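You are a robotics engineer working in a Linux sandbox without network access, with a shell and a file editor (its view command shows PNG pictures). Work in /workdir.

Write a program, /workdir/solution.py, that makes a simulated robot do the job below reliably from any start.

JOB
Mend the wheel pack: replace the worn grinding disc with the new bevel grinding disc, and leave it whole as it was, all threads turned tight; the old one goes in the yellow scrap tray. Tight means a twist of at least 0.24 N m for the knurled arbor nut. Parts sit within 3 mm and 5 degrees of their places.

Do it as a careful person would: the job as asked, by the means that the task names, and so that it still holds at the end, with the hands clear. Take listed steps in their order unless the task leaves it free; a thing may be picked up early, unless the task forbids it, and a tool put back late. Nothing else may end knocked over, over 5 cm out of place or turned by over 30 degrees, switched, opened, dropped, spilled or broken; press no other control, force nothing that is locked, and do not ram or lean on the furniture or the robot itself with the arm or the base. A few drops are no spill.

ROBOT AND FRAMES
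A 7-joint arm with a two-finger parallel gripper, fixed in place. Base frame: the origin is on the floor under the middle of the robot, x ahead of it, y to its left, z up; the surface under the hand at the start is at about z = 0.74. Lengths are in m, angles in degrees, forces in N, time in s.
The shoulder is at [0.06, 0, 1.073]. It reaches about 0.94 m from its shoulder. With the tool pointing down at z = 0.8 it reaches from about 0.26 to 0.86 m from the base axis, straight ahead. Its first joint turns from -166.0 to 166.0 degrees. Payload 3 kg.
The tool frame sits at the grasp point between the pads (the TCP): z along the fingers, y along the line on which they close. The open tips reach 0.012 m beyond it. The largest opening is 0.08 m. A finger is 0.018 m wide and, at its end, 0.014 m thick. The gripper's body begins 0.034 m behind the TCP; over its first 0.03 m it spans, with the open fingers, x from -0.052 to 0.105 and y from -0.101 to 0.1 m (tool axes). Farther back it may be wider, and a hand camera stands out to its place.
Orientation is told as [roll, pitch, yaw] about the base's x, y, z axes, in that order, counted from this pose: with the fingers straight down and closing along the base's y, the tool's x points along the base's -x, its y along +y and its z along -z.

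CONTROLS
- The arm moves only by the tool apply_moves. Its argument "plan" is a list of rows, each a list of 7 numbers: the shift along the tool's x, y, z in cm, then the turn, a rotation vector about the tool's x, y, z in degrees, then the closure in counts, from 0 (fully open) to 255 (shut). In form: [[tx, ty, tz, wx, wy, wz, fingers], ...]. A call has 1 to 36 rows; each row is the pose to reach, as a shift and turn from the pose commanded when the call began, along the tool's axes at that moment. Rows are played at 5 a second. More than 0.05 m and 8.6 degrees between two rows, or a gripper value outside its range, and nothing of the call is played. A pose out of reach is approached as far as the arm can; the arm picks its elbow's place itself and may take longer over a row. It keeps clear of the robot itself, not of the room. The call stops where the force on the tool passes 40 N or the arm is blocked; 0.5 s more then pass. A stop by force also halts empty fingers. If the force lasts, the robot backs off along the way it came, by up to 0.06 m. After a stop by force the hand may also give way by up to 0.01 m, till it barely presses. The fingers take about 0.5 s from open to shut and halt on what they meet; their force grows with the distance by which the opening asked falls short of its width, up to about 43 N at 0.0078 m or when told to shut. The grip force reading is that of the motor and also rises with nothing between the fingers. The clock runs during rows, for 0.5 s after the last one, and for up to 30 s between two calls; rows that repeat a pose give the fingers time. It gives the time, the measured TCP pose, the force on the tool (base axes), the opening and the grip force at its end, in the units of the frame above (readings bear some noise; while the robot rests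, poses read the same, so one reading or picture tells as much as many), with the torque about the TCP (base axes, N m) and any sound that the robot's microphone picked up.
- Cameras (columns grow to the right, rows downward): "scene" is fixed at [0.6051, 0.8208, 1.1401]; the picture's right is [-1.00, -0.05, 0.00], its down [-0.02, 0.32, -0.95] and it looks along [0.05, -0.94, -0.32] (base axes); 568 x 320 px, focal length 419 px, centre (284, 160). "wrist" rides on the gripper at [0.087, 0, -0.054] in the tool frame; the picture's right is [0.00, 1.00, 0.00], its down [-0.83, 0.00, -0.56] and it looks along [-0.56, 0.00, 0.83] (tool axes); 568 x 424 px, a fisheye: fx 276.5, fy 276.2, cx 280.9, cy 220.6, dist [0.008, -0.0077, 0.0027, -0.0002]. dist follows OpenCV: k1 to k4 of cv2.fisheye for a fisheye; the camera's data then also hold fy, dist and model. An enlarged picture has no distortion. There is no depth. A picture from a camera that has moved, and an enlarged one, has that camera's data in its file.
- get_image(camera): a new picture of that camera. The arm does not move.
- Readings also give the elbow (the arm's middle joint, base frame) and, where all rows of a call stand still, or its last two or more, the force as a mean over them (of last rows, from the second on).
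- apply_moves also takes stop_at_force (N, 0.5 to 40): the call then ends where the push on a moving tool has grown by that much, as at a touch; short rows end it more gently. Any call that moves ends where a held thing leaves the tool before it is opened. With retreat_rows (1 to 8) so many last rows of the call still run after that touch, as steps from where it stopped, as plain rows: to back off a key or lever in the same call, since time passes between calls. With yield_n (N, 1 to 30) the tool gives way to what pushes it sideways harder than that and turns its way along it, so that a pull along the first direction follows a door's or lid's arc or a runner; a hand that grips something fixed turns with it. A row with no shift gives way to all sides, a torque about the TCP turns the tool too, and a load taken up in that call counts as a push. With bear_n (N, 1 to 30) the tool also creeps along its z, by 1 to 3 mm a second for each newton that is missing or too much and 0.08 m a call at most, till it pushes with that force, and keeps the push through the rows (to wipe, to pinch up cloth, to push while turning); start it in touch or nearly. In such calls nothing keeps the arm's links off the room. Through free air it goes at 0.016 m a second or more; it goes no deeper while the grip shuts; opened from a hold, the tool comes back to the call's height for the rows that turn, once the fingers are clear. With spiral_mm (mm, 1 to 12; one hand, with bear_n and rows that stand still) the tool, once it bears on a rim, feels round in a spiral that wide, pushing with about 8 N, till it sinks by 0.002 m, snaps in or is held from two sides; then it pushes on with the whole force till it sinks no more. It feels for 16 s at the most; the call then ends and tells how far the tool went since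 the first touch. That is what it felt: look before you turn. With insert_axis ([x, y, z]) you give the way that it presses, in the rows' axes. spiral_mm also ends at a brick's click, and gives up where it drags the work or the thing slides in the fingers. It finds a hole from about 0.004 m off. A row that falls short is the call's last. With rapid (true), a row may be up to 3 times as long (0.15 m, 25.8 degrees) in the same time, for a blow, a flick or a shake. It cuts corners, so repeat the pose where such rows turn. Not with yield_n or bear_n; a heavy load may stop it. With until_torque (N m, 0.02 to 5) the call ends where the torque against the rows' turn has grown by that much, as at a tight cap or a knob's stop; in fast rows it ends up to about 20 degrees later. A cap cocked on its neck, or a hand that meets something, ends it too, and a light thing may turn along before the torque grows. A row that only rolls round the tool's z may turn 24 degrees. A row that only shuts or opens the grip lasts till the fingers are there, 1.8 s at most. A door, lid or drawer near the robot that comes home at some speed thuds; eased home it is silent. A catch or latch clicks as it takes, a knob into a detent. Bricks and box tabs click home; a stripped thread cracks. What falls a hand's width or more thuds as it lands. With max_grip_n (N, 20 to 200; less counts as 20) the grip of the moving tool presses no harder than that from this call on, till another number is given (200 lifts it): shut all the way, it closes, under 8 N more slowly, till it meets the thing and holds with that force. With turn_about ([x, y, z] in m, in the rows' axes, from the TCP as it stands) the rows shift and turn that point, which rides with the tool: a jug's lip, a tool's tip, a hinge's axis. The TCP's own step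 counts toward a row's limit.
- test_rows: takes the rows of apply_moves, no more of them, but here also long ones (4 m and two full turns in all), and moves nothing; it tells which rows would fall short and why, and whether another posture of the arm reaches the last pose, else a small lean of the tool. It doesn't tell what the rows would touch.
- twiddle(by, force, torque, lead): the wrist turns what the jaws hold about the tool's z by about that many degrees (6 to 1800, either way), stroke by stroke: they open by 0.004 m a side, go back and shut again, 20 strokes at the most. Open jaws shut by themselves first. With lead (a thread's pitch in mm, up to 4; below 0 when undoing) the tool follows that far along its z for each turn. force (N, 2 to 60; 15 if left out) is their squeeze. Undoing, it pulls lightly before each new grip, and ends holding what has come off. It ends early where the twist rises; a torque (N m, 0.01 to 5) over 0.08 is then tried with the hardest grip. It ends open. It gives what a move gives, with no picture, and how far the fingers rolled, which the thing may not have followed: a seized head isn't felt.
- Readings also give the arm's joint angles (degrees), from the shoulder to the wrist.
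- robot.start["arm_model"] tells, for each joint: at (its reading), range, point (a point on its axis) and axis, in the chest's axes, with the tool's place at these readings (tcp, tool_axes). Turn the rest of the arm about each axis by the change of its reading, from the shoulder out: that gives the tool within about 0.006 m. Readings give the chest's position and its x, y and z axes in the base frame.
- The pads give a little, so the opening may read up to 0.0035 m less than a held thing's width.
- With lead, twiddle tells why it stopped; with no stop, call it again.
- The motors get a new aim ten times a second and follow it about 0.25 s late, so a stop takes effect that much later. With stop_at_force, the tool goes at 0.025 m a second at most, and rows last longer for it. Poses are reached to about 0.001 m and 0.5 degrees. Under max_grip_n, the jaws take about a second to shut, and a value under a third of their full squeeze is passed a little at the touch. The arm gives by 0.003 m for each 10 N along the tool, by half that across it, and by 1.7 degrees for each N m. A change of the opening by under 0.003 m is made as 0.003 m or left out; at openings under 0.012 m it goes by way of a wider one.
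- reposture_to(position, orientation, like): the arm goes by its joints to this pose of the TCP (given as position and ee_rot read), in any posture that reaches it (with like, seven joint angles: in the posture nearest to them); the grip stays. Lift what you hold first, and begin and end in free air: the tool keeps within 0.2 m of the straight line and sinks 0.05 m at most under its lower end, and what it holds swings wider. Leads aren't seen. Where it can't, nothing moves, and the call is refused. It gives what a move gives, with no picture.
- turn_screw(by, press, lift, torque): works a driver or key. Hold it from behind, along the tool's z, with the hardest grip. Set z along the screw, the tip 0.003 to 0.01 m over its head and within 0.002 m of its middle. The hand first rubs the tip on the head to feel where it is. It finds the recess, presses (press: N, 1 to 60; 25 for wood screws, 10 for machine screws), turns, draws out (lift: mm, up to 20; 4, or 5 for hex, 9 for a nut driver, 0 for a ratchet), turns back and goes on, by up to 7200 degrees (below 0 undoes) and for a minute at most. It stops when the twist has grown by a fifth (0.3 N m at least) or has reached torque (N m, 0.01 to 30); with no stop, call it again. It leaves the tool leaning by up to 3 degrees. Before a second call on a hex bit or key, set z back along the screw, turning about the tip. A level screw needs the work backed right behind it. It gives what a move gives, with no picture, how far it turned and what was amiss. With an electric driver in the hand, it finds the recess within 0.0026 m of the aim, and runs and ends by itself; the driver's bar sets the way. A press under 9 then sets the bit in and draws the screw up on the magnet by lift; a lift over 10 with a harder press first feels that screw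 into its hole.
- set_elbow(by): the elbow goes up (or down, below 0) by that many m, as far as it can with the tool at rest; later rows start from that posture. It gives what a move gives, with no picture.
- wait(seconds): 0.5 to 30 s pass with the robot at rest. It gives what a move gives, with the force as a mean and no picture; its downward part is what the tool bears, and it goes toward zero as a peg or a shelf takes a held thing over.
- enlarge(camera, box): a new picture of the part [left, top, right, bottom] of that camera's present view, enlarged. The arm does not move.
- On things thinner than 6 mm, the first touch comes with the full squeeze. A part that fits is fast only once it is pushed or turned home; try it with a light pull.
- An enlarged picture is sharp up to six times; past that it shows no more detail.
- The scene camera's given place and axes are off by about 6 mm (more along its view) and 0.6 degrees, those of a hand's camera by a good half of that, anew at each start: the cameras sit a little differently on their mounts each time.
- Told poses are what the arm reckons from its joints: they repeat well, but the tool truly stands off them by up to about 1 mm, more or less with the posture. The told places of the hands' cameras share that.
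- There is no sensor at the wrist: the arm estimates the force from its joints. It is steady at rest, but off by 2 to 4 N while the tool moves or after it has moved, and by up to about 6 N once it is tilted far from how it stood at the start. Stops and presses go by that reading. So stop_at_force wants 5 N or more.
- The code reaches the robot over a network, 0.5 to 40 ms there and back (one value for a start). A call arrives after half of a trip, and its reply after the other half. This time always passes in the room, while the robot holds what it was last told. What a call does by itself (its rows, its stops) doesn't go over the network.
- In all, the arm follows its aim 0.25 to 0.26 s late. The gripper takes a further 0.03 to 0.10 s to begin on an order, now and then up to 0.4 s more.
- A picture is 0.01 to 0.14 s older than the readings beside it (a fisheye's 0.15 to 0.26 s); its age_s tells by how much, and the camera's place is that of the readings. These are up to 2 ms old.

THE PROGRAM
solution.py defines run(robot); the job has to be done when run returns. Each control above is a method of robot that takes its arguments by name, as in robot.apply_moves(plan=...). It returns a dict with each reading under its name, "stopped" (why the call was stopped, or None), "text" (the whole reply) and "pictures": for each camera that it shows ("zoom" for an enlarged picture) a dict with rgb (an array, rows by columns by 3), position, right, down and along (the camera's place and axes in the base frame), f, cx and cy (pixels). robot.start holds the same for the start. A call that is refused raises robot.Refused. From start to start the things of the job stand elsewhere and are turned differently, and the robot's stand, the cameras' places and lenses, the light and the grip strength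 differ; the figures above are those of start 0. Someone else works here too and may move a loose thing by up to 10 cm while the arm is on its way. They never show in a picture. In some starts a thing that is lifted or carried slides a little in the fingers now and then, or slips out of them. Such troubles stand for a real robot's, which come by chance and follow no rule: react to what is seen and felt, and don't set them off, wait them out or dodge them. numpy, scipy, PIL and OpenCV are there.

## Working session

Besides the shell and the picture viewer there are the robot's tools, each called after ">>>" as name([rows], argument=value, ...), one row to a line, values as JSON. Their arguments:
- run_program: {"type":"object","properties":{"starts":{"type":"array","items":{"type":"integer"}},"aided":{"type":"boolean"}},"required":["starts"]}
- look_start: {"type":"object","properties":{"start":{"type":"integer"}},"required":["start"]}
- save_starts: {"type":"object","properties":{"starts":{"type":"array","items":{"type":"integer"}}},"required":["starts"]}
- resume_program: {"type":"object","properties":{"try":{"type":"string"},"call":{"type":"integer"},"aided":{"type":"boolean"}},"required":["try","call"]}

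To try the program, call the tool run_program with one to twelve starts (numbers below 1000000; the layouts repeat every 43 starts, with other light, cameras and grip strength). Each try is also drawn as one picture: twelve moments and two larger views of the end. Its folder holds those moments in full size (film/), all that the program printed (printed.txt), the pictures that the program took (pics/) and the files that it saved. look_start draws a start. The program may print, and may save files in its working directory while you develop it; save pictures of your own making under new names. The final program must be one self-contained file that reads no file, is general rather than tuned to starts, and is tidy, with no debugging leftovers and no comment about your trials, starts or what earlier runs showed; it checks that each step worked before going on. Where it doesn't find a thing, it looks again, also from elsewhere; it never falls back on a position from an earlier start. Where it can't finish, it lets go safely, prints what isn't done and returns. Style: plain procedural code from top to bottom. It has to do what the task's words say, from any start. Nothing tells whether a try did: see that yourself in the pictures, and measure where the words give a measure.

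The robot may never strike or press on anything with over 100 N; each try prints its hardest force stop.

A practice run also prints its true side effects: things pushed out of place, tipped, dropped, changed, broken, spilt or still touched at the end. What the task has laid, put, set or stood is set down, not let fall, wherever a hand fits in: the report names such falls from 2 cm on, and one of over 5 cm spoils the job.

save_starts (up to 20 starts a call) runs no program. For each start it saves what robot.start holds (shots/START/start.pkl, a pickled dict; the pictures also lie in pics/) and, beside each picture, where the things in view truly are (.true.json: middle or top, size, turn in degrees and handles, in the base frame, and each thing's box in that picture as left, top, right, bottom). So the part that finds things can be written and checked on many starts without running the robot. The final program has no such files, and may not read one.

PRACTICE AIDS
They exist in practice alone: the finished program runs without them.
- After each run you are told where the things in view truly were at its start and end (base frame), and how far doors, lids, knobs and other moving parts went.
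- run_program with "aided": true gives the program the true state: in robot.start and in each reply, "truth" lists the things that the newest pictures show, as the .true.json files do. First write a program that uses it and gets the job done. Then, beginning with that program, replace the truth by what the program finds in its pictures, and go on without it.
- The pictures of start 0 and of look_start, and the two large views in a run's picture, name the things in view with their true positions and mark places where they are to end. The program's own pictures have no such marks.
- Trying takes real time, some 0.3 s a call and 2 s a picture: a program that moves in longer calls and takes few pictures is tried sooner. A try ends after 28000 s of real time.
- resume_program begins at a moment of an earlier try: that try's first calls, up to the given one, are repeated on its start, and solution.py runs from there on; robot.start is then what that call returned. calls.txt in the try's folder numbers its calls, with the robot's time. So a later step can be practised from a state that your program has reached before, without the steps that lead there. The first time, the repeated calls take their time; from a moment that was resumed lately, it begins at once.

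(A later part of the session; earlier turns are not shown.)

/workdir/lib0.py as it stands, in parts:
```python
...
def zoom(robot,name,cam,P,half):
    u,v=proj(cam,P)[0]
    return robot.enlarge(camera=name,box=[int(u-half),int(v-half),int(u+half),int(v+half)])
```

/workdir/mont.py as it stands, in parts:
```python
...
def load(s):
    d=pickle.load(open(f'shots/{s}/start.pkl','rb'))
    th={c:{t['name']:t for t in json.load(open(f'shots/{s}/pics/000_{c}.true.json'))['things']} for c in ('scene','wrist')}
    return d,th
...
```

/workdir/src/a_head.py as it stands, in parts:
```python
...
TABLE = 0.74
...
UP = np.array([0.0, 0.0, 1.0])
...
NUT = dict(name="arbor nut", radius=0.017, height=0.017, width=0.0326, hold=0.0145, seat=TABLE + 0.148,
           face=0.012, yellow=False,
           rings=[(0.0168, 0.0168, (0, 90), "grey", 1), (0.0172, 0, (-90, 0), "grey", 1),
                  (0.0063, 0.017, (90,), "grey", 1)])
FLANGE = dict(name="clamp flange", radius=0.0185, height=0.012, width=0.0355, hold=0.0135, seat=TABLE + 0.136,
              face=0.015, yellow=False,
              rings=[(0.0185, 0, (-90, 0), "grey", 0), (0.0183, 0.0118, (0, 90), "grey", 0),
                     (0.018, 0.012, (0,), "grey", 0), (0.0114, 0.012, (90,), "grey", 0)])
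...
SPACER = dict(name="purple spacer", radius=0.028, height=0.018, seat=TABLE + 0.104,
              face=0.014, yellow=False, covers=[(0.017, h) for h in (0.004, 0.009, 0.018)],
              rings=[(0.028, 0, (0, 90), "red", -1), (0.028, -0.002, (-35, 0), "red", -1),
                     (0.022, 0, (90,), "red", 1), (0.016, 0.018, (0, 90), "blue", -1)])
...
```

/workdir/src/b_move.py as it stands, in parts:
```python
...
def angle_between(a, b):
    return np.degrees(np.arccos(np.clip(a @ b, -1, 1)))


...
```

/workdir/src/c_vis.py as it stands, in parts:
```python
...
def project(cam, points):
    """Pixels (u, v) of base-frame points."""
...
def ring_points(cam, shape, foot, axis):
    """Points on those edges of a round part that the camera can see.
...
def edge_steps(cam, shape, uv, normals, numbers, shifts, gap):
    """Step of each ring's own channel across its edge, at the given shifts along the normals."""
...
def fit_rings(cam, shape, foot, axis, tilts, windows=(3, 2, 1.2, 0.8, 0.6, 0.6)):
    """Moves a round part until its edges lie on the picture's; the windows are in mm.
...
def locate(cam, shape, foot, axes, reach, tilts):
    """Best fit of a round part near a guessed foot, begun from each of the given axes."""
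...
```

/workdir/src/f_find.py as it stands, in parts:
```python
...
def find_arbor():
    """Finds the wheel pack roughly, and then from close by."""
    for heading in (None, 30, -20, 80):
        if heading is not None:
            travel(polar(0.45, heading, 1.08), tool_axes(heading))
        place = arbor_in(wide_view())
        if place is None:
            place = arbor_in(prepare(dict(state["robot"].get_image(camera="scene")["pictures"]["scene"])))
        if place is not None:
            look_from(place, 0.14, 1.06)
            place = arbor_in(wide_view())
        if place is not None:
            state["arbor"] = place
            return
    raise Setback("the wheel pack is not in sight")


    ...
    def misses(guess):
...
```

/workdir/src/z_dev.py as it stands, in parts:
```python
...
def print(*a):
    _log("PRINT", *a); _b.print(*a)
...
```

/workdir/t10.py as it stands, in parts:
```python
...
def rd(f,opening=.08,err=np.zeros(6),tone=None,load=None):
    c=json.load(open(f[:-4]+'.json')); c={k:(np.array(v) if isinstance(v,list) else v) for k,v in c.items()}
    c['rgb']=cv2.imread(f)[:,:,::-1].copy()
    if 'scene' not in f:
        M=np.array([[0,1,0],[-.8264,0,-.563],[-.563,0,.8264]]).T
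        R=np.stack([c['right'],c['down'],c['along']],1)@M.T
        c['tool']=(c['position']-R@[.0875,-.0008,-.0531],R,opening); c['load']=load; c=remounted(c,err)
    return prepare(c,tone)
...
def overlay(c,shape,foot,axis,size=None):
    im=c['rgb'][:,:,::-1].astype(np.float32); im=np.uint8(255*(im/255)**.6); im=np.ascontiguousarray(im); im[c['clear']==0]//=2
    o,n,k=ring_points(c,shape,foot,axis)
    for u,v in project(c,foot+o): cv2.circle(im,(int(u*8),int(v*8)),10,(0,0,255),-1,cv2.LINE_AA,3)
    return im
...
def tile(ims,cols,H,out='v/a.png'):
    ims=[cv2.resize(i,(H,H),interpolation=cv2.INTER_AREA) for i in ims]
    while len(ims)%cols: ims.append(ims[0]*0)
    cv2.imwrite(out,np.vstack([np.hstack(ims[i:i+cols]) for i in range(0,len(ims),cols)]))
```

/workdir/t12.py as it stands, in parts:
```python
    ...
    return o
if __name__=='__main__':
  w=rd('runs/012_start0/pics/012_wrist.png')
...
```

>>> run_program(starts=[0,30])

```text
start 0: the program ran to its end; ended at 557 s after 341 calls; force stops 0; side effects: none; picture: runs/014_start0/film.png
truly, at the start (base frame, m): grinding arbor middle [0.619, 0.014, 0.822], turned -79.0 degrees; blue spacer middle [0.619, 0.014, 0.792], turned -79.0 degrees; flat grinding disc middle [0.619, 0.014, 0.804], turned -79.0 degrees; red spacer middle [0.619, 0.014, 0.817], turned -79.0 degrees; conical grinding disc middle [0.619, 0.014, 0.834], turned -79.0 degrees; purple spacer middle [0.619, 0.014, 0.853], turned -79.0 degrees; bevel grinding disc middle [0.755, -0.247, 0.759], turned 98.0 degrees; clamp flange middle [0.619, 0.014, 0.882], turned -79.0 degrees; knurled arbor nut middle [0.619, 0.014, 0.896], turned -79.0 degrees; worn grinding disc middle [0.619, 0.014, 0.869], turned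 -79.0 degrees; yellow scrap tray top [0.613, 0.195, 0.744], turned -117.0 degrees
truly, at the end (base frame, m): grinding arbor middle [0.619, 0.014, 0.822], turned -79.0 degrees; blue spacer middle [0.619, 0.014, 0.792], turned -79.0 degrees; flat grinding disc middle [0.619, 0.014, 0.804], turned -79.0 degrees; red spacer middle [0.619, 0.014, 0.817], turned -79.0 degrees; conical grinding disc middle [0.619, 0.014, 0.834], turned -79.0 degrees; purple spacer middle [0.619, 0.014, 0.853], turned -79.0 degrees; bevel grinding disc middle [0.619, 0.014, 0.869], turned 128.0 degrees; clamp flange middle [0.619, 0.014, 0.882], turned -78.0 degrees; knurled arbor nut middle [0.449, 0.013, 0.748], turned 67.0 degrees; worn grinding disc middle [0.612, 0.195, 0.751], turned -71.0 degrees; yellow scrap tray top [0.613, 0.197, 0.744], turned -117.0 degrees; scrap tray middle [0.613, 0.197, 0.754], turned -117.0 degrees; peg board middle [0.737, -0.248, 0.752], turned -115.0 degrees; blue sealing cap middle [0.847, -0.025, 0.758], turned -100.0 degrees
Setback: the arbor nut sat askew in the fingers.
Setback: the arbor nut sat askew in the fingers.
Setback: the arbor nut sat askew in the fingers.
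Setback: the arbor nut sat askew in the fingers.
Not done: screw the nut on; tighten the nut; check the result.
sim time 557.2 calls 341

start 30: the program ran to its end; ended at 635 s after 395 calls; force stops 0; side effects: none; picture: runs/014_start30/film.png
truly, at the start (base frame, m): grinding arbor middle [0.519, 0.47, 0.822], turned -3.0 degrees; flat grinding disc middle [0.519, 0.47, 0.804], turned -3.0 degrees; red spacer middle [0.519, 0.47, 0.817], turned -3.0 degrees; conical grinding disc middle [0.519, 0.47, 0.834], turned -3.0 degrees; purple spacer middle [0.519, 0.47, 0.853], turned -3.0 degrees; bevel grinding disc middle [0.751, 0.506, 0.753], turned 79.0 degrees; clamp flange middle [0.519, 0.47, 0.882], turned -3.0 degrees; knurled arbor nut middle [0.519, 0.47, 0.896], turned -3.0 degrees; worn grinding disc middle [0.519, 0.47, 0.869], turned -3.0 degrees; yellow scrap tray top [0.353, 0.627, 0.744], turned -50.0 degrees
truly, at the end (base frame, m): grinding arbor middle [0.518, 0.47, 0.822], turned -3.0 degrees; flat grinding disc middle [0.518, 0.47, 0.804], turned -3.0 degrees; red spacer middle [0.518, 0.47, 0.817], turned -3.0 degrees; conical grinding disc middle [0.518, 0.47, 0.834], turned -3.0 degrees; purple spacer middle [0.518, 0.47, 0.853], turned -3.0 degrees; bevel grinding disc middle [0.518, 0.47, 0.869], turned 55.0 degrees; clamp flange middle [0.518, 0.47, 0.882], turned 0.0 degrees; knurled arbor nut middle [0.397, 0.351, 0.748], turned -60.0 degrees; worn grinding disc middle [0.352, 0.627, 0.751], turned 25.0 degrees; yellow scrap tray top [0.353, 0.627, 0.744], turned -50.0 degrees; scrap tray middle [0.353, 0.627, 0.754], turned -50.0 degrees; blue sealing cap middle [0.687, 0.581, 0.758], turned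 -55.0 degrees; peg board middle [0.789, 0.371, 0.752], turned -47.0 degrees
Setback: the new disc sat askew in the fingers.
Setback: the arbor nut sat askew in the fingers.
Setback: the arbor nut sat askew in the fingers.
Setback: the arbor nut sat askew in the fingers.
Setback: the arbor nut sat askew in the fingers.
Not done: screw the nut on; tighten the nut; check the result.
sim time 634.8 calls 395
```

```bash
cd /workdir; cat > lg.py <<'E'
import sys,re
# compact log view: lg.py run [from call] [to call] [m]
f=sys.argv[1]; a=int(sys.argv[2]) if len(sys.argv)>2 else 0; b=int(sys.argv[3]) if len(sys.argv)>3 else 9999; moves='m' in sys.argv[4:]; n=0
for l in open(f'runs/{f}/log.txt'):
    l=l.rstrip(); m=re.match(r'\s+(\d+) ',l)
    if m: n=int(m[1])
    if not a<=n<=b or 'enlarge' in l or 'get_image' in l: continue
    if m and ' mv' in l and not moves and not re.search(r'g\d+ \d|stopped|SOUND',l): continue
    l=re.sub(r"np\.(True|False)_",r"\1",l); l=re.sub(r"[',()]",'',l); l=l.replace(' tint True','').replace('0.0s','').replace('0.1s','').replace('0.','.').replace('  > ',' ').replace('locate ','')
    l=re.sub(r'stopped in row (\d+): the force on the tool changed.*',r'STOP',l)
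    if not moves: l=re.sub(r' j \[.*?\]','',l)
    print(l[:190].strip())
E
python lg.py 014_start0 25 275
```

```text
arbor nut [.6209 .0118 .8896] tilt .4 share .96
calibrate [-1.8 1.6 1.4 -.3 .0 -.2] [.6183 .0135 .74]
match_sides .4 [[.8996 .1061] -4.612 .8047] .4s
map_leaflet {leaflet: [.987 .099 .872]} .5s
match_sides .161 [[.7343 -.2481] 65.5 .9139] 1.0s
likely_spots [[.762 -.254 .742]] .2s
match_sides .12 [[.6083 .1906] 63.5 .7585] .8s
STEP lay_aside [arbor nut] call 26
STEP take_off [arbor nut] call 26
29 t32 set_elbow {by: .3} [.6185 .0136 .9445] [.0 -.3 46.3] F [.8 -.7 -2.3] o .047 None None
arbor nut [.6172 .0124 .8891] tilt .8 share .79
over_pack [.6173 .0126 .889] [.6179 .0131 .74]
33 t35 mv7 g106 7 [.6177 .0131 .9026] [-.2 .1 46.3] F [-.2 .8 -.8] Tz .02 o .047
36 t88 twiddle {by: -720 force: 30 lead: -1.75 torque: 1.0} [.6195 .0145 .906] [-.5 .3 -133.8] F [-1.4 .4 -2.2] o .0515 -72.0 None
40 t147 twiddle {by: -720 force: 30 lead: -1.75 torque: 1.0} [.6195 .0144 .9095] [.2 -.3 -133.2] F [-.1 .5 -2.1] o .0515 -72.0 None
44 t206 twiddle {by: -720 force: 30 lead: -1.75 torque: 1.0} [.6193 .0143 .9135] [-.2 .5 -133.4] F [-.3 1.3 -2.4] o .0515 -72.0 None
48 t237 twiddle {by: -720 force: 30 lead: -1.75 torque: 1.0} [.6189 .0144 .9194] [.1 -.5 -133.2] F [.1 2.3 -4.1] o .0336 -36.0 it has come off its thread and is still held
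50 t239 mv2 g255 12 [.6188 .0144 .9259] [.1 -.5 -133.3] F [.1 2.6 -2.6] Tz -.1 o .0333
54 t249 set_elbow {by: .3} [.4578 .0095 1.0199] [.2 .2 1.4] F [.7 1.9 -2.6] o .0333 None None
arbor nut [.4592 .0091 1.0031] tilt 1.6 share .82
sight [-1.5 -.5 17.1] [1.8 -.1]
measure_hold [.0 .0 16.2] [-.0 -.0] True
plan_release [.4479 .0131 .7572] spin 0 lean 0
63 t258 mv15 g255 6 [.4475 .0132 .7559] [-.3 .0 1.9] F [.5 1.4 -1.0] Tz -.05 o .0333 STOP
arbor nut [.4479 .0125 .7383] tilt 2.3 share .88
STEP lay_aside [clamp flange] call 67
STEP take_off [clamp flange] call 67
clamp flange [.6197 .0142 .8752] tilt 4.5 share .61
over_pack [.6184 .0139 .876] [.6184 .0139 .74]
75 t270 mv7 g97 7 [.6187 .0141 .8896] [.2 -.1 1.4] F [-.9 .8 .7] Tz -.09 o .0493
77 t274 mv10 g255 12 [.6189 .0145 .926] [.2 -.1 1.4] F [-.6 1.6 -3.0] Tz -.14 o .0358
clamp flange [.4586 .0099 1.0066] tilt .5 share .90
sight [-.2 -.6 13.3] [.3 .2]
measure_hold [.0 .0 13.2] [-.0 -.0] True
plan_release [.4184 -.0861 .7542] spin 0 lean 0
87 t286 mv15 g255 6 [.4179 -.0857 .7532] [.4 .1 -13.4] F [-1.0 1.9 .3] Tz -.04 o .0358 STOP
clamp flange [.4177 -.0862 .7395] tilt 2.5 share .72
STEP scrap [worn disc] call 91
STEP take_off [worn disc] call 91
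worn disc [.618 .0134 .8629] tilt .3 share .94
over_pack [.6179 .0134 .863] [.6185 .0134 .74]
98 t297 mv7 g43 7 [.6188 .0132 .8738] [.3 .0 1.4] F [.4 .6 -.5] Tz -.09 o .0666
100 t302 mv14 g255 12 [.6192 .013 .9265] [.3 .0 1.4] F [1.4 .3 -3.2] Tz .05 o .0525
match_sides .12 [[.611 .1915] 63.5 .8613] .4s
match_sides .12 [[.6119 .1933] 63.0 .8634]
worn disc [.5878 .1835 .9688] tilt 1.2 share .98
sight [.6 -.5 1.9] [.6 .8]
measure_hold [.0 .0 11.3] [-.0 -.0] True
plan_release [.6119 .1933 .757] spin -10 lean 0
110 t314 mv15 g255 6 [.6112 .1936 .7566] [.0 .1 9.4] F [.0 .0 -.1] Tz -.05 o .0525 STOP
worn disc [.6104 .1945 .7447] tilt .4 share .90
STEP mount [new disc] call 114
STEP pick_up [new disc] call 114
likely_spots [[.756 -.248 .742]]
new disc [.7545 -.248 .7514] tilt 8.5 share .99
match_sides .161 [[.7348 -.2478] 65.5 .883] .4s
plan_grip [.7532 -.2466 .7648] spin -10 lean 8
new disc [.7546 -.2481 .7521] tilt 8.2 share 1.00
128 t332 mv7 g46 7 [.7536 -.2465 .7655] [-2.5 -8.1 -29.3] F [-.4 1.3 -.3] Tz -.06 o .0656
new disc [.7495 -.2435 .8009] tilt 8.7 share .97
sight [-.4 -.9 13.1] [.0 .3]
measure_hold [.0 .0 12.7] [-.0 -.0] True
purple spacer [.6169 .0137 .8452] tilt .0 share .62
over_pack [.6169 .0137 .8452] [.6176 .0137 .74]
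new disc [.6181 .0127 .9316] tilt .7 share .91
sight [.5 -.5 13.0] [-.0 .7]
measure_hold [.0 .0 13.3] [-.0 -.0] True
141 t347 mv18 g255 8 [.6187 .0142 .8758] [.1 -.2 1.0] F [-.7 1.1 5.2] Tz -.11 o .0528
new disc [.6178 .0137 .863] tilt .1 share 1.00
over_pack [.6178 .0137 .863] [.6185 .0137 .74]
STEP mount [clamp flange] call 146
STEP pick_up [clamp flange] call 146
likely_spots [[.444 .008 .742] [.414 -.092 .742] [.692 .06 .742] [.622 .026 .742]]
clamp flange [.4508 .0131 .73] tilt 2.2 share .54
sight False
clamp flange [.417 -.0861 .7407] tilt 2.2 share .55
match_sides .161 [[.7316 -.244] 68.0 .2974] .4s
plan_grip [.4175 -.0869 .7522] spin 0 lean 0
clamp flange [.4182 -.0865 .7395] tilt 2.7 share .71
164 t367 mv7 g100 7 [.4176 -.0863 .7531] [-.2 .3 -13.4] F [-.4 -1.1 -1.8] Tz -.02 o .0486
clamp flange [.4182 -.0867 .791] tilt .5 share .78
sight [-.4 -.7 12.5] [.4 .1]
measure_hold [.0 .0 12.2] [-.0 -.0] True
new disc [.6178 .0136 .863] tilt .1 share 1.00
over_pack [.6178 .0136 .863] [.6185 .0136 .74]
clamp flange [.6193 .0132 .933] tilt 1.2 share .94
sight [-.7 -.6 13.1] [.7 .3]
measure_hold [.0 .0 12.6] [-.0 -.0] True
177 t382 mv13 g255 8 [.6187 .0141 .8891] [.0 .0 1.4] F [.3 -.4 1.0] Tz .01 o .0355 STOP
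clamp flange [.6188 .0137 .8762] tilt 2.8 share .71
over_pack [.6185 .0136 .8764] [.6188 .0136 .74]
STEP screw_on [] call 182
STEP pick_up [arbor nut] call 182
likely_spots [[.443 .009 .742] [.621 .023 .742] [.547 .015 .742] [.685 -.011 .742]]
arbor nut [.446 .0125 .7413] tilt 3.4 share .78
match_sides .161 [[.2644 .1606] 9.0 .2761] .5s
plan_grip [.4464 .0126 .7533] spin -0 lean 0
arbor nut [.4478 .0126 .738] tilt 2.3 share .88
194 t396 mv7 g109 7 [.4462 .0128 .7547] [.0 .1 1.9] F [.9 1.3 -1.0] Tz -.05 o .0445
arbor nut [.4489 .0124 .788] tilt 2.0 share .76
sight [-3.1 -.4 16.1] [1.9 -.7]
measure_hold [-3.2 -.3 16.3] [1.9 -.7] False
STEP lay_aside [arbor nut] call 198
arbor nut [.4611 .0083 1.0048] tilt 2.0 share .80
sight [-2.8 -.7 15.7] [1.7 -.0]
measure_hold [.0 .0 14.0] [-.0 -.0] True
plan_release [.4488 .0136 .755] spin 0 lean 0
209 t412 mv15 g255 6 [.4485 .0137 .7548] [.0 -.1 1.8] F [-.2 .7 -2.1] Tz .03 o .0333 STOP
arbor nut [.4485 .0137 .7408] tilt .0 share .00
sight False
likely_spots [[.417 -.036 .742] [.621 .02 .742] [.549 .014 .742] [.613 .198 .742]]
arbor nut [.4217 -.0431 .7415] tilt 3.1 share .75
PRINT Setback: the arbor nut sat askew in the fingers.
STEP back_off [] call 222
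STEP screw_on [] call 224
STEP pick_up [arbor nut] call 224
likely_spots [[.42 -.045 .742] [.608 .025 .742] [.822 -.027 .742] [.568 -.035 .742]]
arbor nut [.4218 -.0431 .7417] tilt 3.4 share .72
match_sides .161 [[.2642 .0828] 9.0 .2591] .5s
plan_grip [.4222 -.0432 .7532] spin 0 lean 0
arbor nut [.424 -.0434 .7382] tilt 3.0 share .81
236 t432 mv7 g109 7 [.4221 -.0433 .7542] [.2 -.2 -6.7] F [-.8 1.2 -.6] Tz -.12 o .0464
arbor nut [.4253 -.0441 .7894] tilt 1.2 share .81
sight [-2.4 -.7 15.0] [1.2 -.1]
measure_hold [.0 .0 13.7] [-.0 -.0] True
clamp flange [.6176 .0138 .8746] tilt 3.6 share .68
over_pack [.6185 .0135 .8754] [.6189 .0134 .74]
arbor nut [.6138 .0135 .9303] tilt 5.5 share .60
sight [-4.3 1.6 14.7] [5.1 -1.9]
measure_hold [-4.3 1.6 14.6] [5.1 -1.9] False
STEP lay_aside [arbor nut] call 247
arbor nut [.4612 .0093 1.0045] tilt 1.3 share .79
sight [-2.9 -.8 15.4] [1.2 .3]
measure_hold [.0 .0 13.6] [-.0 -.0] True
plan_release [.4489 .0134 .7546] spin -0 lean 0
258 t460 mv15 g255 6 [.4492 .0132 .7545] [.3 .1 2.2] F [-1.2 1.1 1.2] Tz -.08 o .0333 STOP
arbor nut [.4509 .0128 .7384] tilt 2.5 share .89
PRINT Setback: the arbor nut sat askew in the fingers.
STEP back_off [] call 262
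STEP screw_on [] call 264
STEP pick_up [arbor nut] call 264
likely_spots [[.446 .011 .742] [.62 .019 .742] [.548 .015 .742] [.688 -.011 .742]]
arbor nut [.4493 .0127 .7416] tilt 3.4 share .78
match_sides .161 [[.2657 .1509] 9.0 .2768] .3s
plan_grip [.4497 .0129 .7535] spin 0 lean 0
arbor nut [.4508 .0129 .7383] tilt 2.6 share .89
```

```bash
cd /workdir && cat > t14.py <<'E'
exec(open('t10.py').read())
import re
def items(run):
    """(name, picture, foot, opening, held, err) for each logged locate"""
    L=open(f'runs/{run}/log.txt').read().split('\n'); zs=sorted(glob.glob(f'runs/{run}/pics/*zoom.png')); k=-1; o=.08; err=np.zeros(6); out=[]; g=0
    for l in L:
        if ' enlarge ' in l: k+=1
        m=re.search(r' o ([\d.]+) ',l)
        if m: o=float(m[1])
        if '> calibrate' in l: err=np.array(eval(l[l.index('('):l.rindex(')')+1])[0])
        if '> locate' in l:
            v=eval(l[l.index('('):l.rindex(')')+1]); out.append(dict(name=v[0],f=zs[k],foot=np.array(v[1]),o=o,err=err,share=float(v[2].split()[-1]),tilt=float(v[2].split()[1])))
    for it in out:
        c=json.load(open(it['f'][:-4]+'.json')); it['held']=np.linalg.norm(it['foot']-c['position'])<.118 and it['o']<.054 and it['foot'][2]>.76 and it['err'].any()
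    return out
if __name__=='__main__':
    ims=[]
    for run in ('014_start0','014_start30'):
        I=[i for i in items(run) if i['err'].any()]
        for name in ('arbor nut','clamp flange'):
            J=[i for i in I if i['name']==name]
            for sel in ([i for i in J if i['foot'][2]<.76][:2],[i for i in J if i['held']][1:2],[i for i in J if not i['held'] and i['foot'][2]>.8][:1]):
                for i in sel:
                    c=rd(i['f'],i['o'],i['err']); u,v=project(c,i['foot']+.008*UP); r=c['f']*.024/np.linalg.norm(i['foot']-c['position'])
                    im=cv2.warpAffine(c['rgb'][:,:,::-1],np.array([[200/r,0,200-u*200/r],[0,200/r,200-v*200/r]]),(400,400),flags=cv2.INTER_CUBIC)
                    ims.append(np.uint8(255*(im/255.)**(.55 if 'nut' in name else 1)))
    tile(ims[:12],4,380)
E
python t14.py
```

```text
(no output)
```

View /workdir/v/a.png

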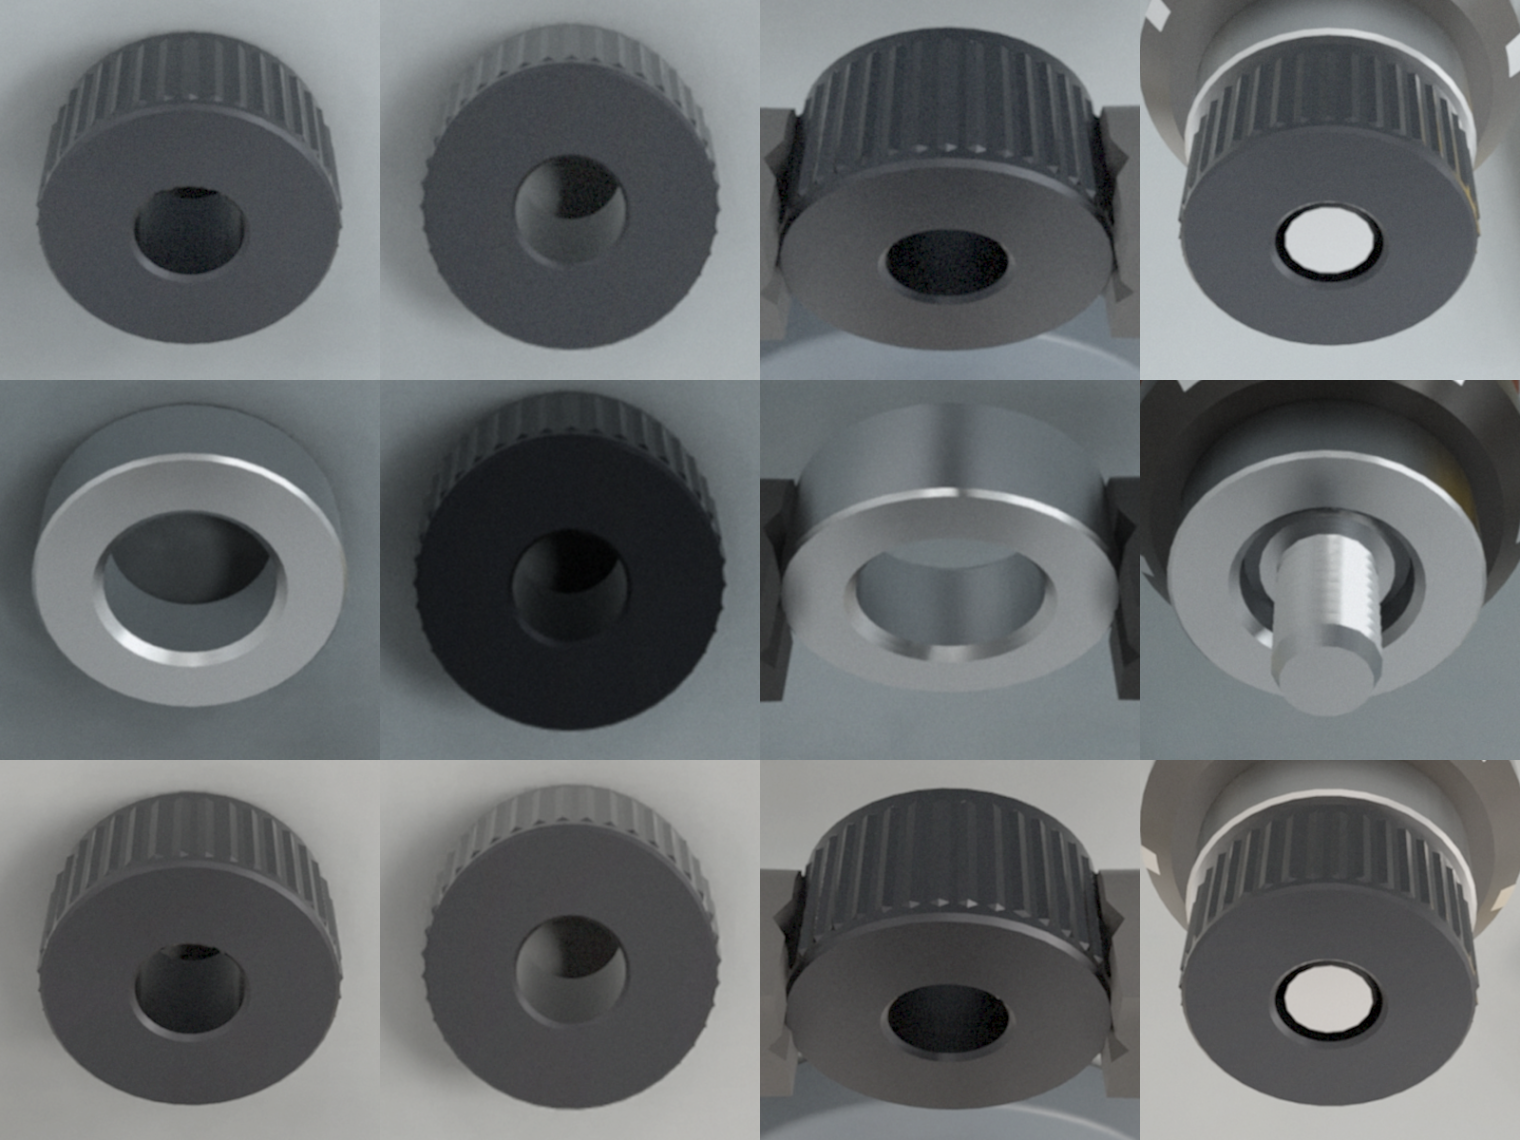

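```bash
cd /workdir && cat > t15.py <<'E'
exec(open('t14.py').read().split("if __name__")[0])
RUNS=sys.argv[2:] or ['014_start0','014_start30']
def nut(x):
    rt,zt,rb,zb,rh,zh,rc=np.array(x)*1e-3
    return dict(NUT,rings=[(rt,zt,(0,90),'grey',1),(rb,zb,(-90,0),'grey',1),(rh,zh,(135,),'grey',1),(rc,.017,(90,135),'grey',1)]),['rt','zt','rb','zb','rh','zh','rc']
def flange(x):
    rb,zb,rt,ro,zo,rc,rh,zh=np.array(x)*1e-3
    return dict(FLANGE,rings=[(rb,zb,(-90,0),'grey',0),(rt,.012,(0,90),'grey',0),(ro,zo,(0,),'grey',-1),(rc,.012,(90,),'grey',0),(rh,zh,(180,),'grey',1)]),['rb','zb','rt','ro','zo','rc','rh','zh']
def spacer(x):
    r0,z0,r1,z1,r2,r3,z3=np.array(x)*1e-3
    return dict(SPACER,rings=[(r0,z0,(0,90),'red',-1),(r1,z1,(-35,0),'red',-1),(r2,0,(90,),'red',1),(r3,z3,(0,90),'blue',-1)]),['r0','z0','r1','z1','r2','r3','z3']
name,make,x0={'nut':('arbor nut',nut,[16.6,16.6,16.8,.4,6.1,16.3,6.8]),'flange':('clamp flange',flange,[18.4,.3,18.1,18.5,11.4,11.45,10.25,10.8]),'spacer':('purple spacer',spacer,[28,0,28,-2,22,16,18])}[sys.argv[1]]
I=[i for r in RUNS for i in items(r) if i['err'].any() and i['name']==name and i['share']>.545 and not(name=='arbor nut' and i['foot'][2]>.8 and not i['held'])]
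def stud(sh,foot,held):
    if foot[2]<.8 or held: return sh
    return dict(sh,covers=sh.get('covers',[])+[(0.0065 if z > 0.146 else 0.0105, TABLE + z - foot[2]) for z in np.arange(0.164, 0.122, -0.005)])
for i in I:
    c=i['c']=rd(i['f'],i['o'],i['err'],load=.03 if name=='purple spacer' else None); i['axis']=-c['tool'][1][:,2] if i['held'] else UP
x=np.array(x0,float)
for it in range(4):
    sh,names=make(x); obs=[]
    for i in I:
        c=i['c']; s2=stud(sh,i['foot'],i['held']); f,_,q=fit_rings(c,s2,i['foot'],i['axis'],False,(1.5,1,.6,.6)); i['q']=q; i['foot']=f
        o,n,k=ring_points(c,s2,f,i['axis']); uv=project(c,f+o); px=c['f']*.001/np.linalg.norm(f-c['position']); sf=np.linspace(-1,1,41)*(.7 if it or name!='purple spacer' else 2)*px
        st=edge_steps(c,s2,uv,n,k,sf,max(1.2,.2*px)); b=st.argmax(1); ok=(st.max(1)>.05)&(b>0)&(b<40); obs.append(((uv+n*sf[b][:,None])[ok],k[ok]))
    def fun(y):
        sh,_=make(y[:len(x)]); out=[]
        for j,i in enumerate(I):
            c=i['c']; f=i['foot']+y[len(x)+3*j:len(x)+3*j+3]*1e-3; ax=i['axis']; pts,num=obs[j]
            d=np.outer((pts[:,0]-c['cx'])/c['f'],c['right'])+np.outer((pts[:,1]-c['cy'])/c['f'],c['down'])+c['along']
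            rr=np.array([r[0] for r in sh['rings']])[num]; hh=np.array([r[1] for r in sh['rings']])[num]
            t=(hh-(c['position']-f)@ax)/(d@ax); P=c['position']+t[:,None]*d-f-hh[:,None]*ax
            e=((f-c['tool'][0])@c['tool'][1])[0] if i['held'] else f[2]-(TABLE if f[2]<.8 else sh['seat'])
            out+=[(np.linalg.norm(P,axis=1)-rr)*1e3,np.full(30,e*1e3*.1)]
        return np.concatenate(out+[(y[:len(x)]-x0)*.15])
    o=optimize.least_squares(fun,np.r_[x,np.zeros(3*len(I))],loss='cauchy',f_scale=.12,max_nfev=15); x=o.x[:len(x)]
print(len(I),dict(zip(names,np.round(x,2).tolist())))
sh,_=make(x); ims=[]
for i in I:
    c=i['c']; s2=stud(sh,i['foot'],i['held']); f,a,q=locate(c,s2,i['foot'],[i['axis']],.006,name!='purple spacer')
    e=((f-c['tool'][0])@c['tool'][1])[0] if i['held'] else f[2]-(TABLE if f[2]<.8 else sh['seat'])
    print('H' if i['held'] else 'T' if f[2]<.8 else 'A','e%+.1f t%.1f q%.2f'%(e*1e3,angle_between(a,i['axis']),q),misses(c,s2,f,a) if len(I)<16 else '',end=' |' if len(I)>=16 else '\n'); ims.append(overlay(c,s2,f,a))
tile(ims[:6],3,480)
E
python t15.py nut; echo; python t15.py flange; python t15.py spacer
```

```text
50 {'rt': 16.89, 'zt': 16.63, 'rb': 16.94, 'zb': 0.12, 'rh': 6.26, 'zh': 16.23, 'rc': 7.04}
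H e+0.9 t1.1 q1.00  |T e-0.2 t0.8 q0.95  |T e+1.2 t1.2 q0.80  |T e-0.3 t0.6 q0.96  |H e-0.6 t0.7 q0.99  |H e-0.6 t1.1 q1.00  |T e+1.3 t1.4 q0.71  |T e+1.5 t1.6 q0.76  |T e-0.0 t0.5 q0.94  |H e-0.3 t0.7 q1.00  |H e-0.5 t0.9 q0.77  |H e-0.4 t0.8 q0.99  |T e+0.1 t0.8 q0.96  |T e+1.5 t1.3 q0.77  |T e+0.0 t0.5 q0.97  |H e+0.0 t1.1 q0.99  |H e-0.1 t0.0 q0.75  |H e+0.0 t0.8 q0.98  |T e-0.2 t0.6 q0.97  |T e+0.8 t1.2 q0.77  |T e+0.0 t0.6 q0.96  |H e+0.2 t0.8 q0.98  |H e+0.1 t0.9 q0.74  |H e+0.2 t0.3 q0.99  |T e-0.3 t0.7 q0.96  |H e-0.4 t0.2 q0.96  |T e-0.0 t0.6 q0.93  |T e+1.3 t1.5 q0.79  |T e+0.1 t0.3 q0.95  |H e-0.3 t0.6 q1.00  |H e-0.2 t0.0 q1.00  |T e+0.0 t0.4 q0.96  |T e+1.7 t1.8 q0.80  |T e+0.0 t0.6 q0.96  |H e-0.2 t1.3 q1.00  |H e-0.2 t0.4 q0.73  |H e-0.0 t0.4 q1.00  |T e+0.1 t0.6 q0.97  |T e+1.0 t1.7 q0.80  |T e+0.1 t0.4 q0.97  |H e-0.0 t0.5 q1.00  |H e-0.1 t0.8 q0.76  |H e+0.1 t0.0 q0.99  |T e-0.0 t0.6 q0.98  |T e+1.3 t1.6 q0.82  |T e+0.3 t0.3 q0.96  |H e+0.2 t0.3 q1.00  |H e+0.1 t0.6 q0.88  |H e+0.3 t1.2 q1.00  |T e+0.0 t0.3 q0.96  |
22 {'rb': 18.58, 'zb': 0.41, 'rt': 18.1, 'ro': 18.66, 'zo': 11.42, 'rc': 11.51, 'rh': 10.22, 'zh': 10.8}
A e-0.1 t0.2 q0.93  |H e+0.6 t0.9 q0.84  |T e-0.2 t0.1 q0.96  |T e-0.8 t0.4 q0.91  |T e-0.0 t0.2 q0.96  |H e-0.1 t0.9 q0.78  |H e-0.1 t0.2 q0.88  |A e+0.2 t0.1 q0.84  |A e-0.3 t0.2 q0.93  |A e+0.1 t0.1 q0.95  |A e-0.0 t0.1 q0.96  |A e-0.4 t0.3 q0.92  |H e+1.9 t1.1 q0.87  |T e+0.1 t0.1 q0.96  |T e-0.5 t0.1 q0.90  |T e+0.2 t0.1 q0.96  |H e+0.5 t0.3 q0.90  |H e+0.7 t0.7 q0.85  |A e+0.8 t1.0 q0.94  |A e-0.0 t0.2 q0.91  |A e+0.1 t0.2 q0.92  |A e+0.1 t0.0 q0.85  |2 {'r0': 28.14, 'z0': -0.51, 'r1': 28.28, 'z1': -3.66, 'r2': 23.25, 'r3': 15.87, 'z3': 18.17}
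A e+0.2 t0.0 q1.00 0:-0.05(36/36) 1:+0.00(31/31) 2:+0.00(55/55) 3:-0.05(15/15)
A e-0.1 t0.0 q1.00 0:+0.00(36/36) 1:+0.00(33/33) 2:+0.00(54/54) 3:+0.00(15/15)
```

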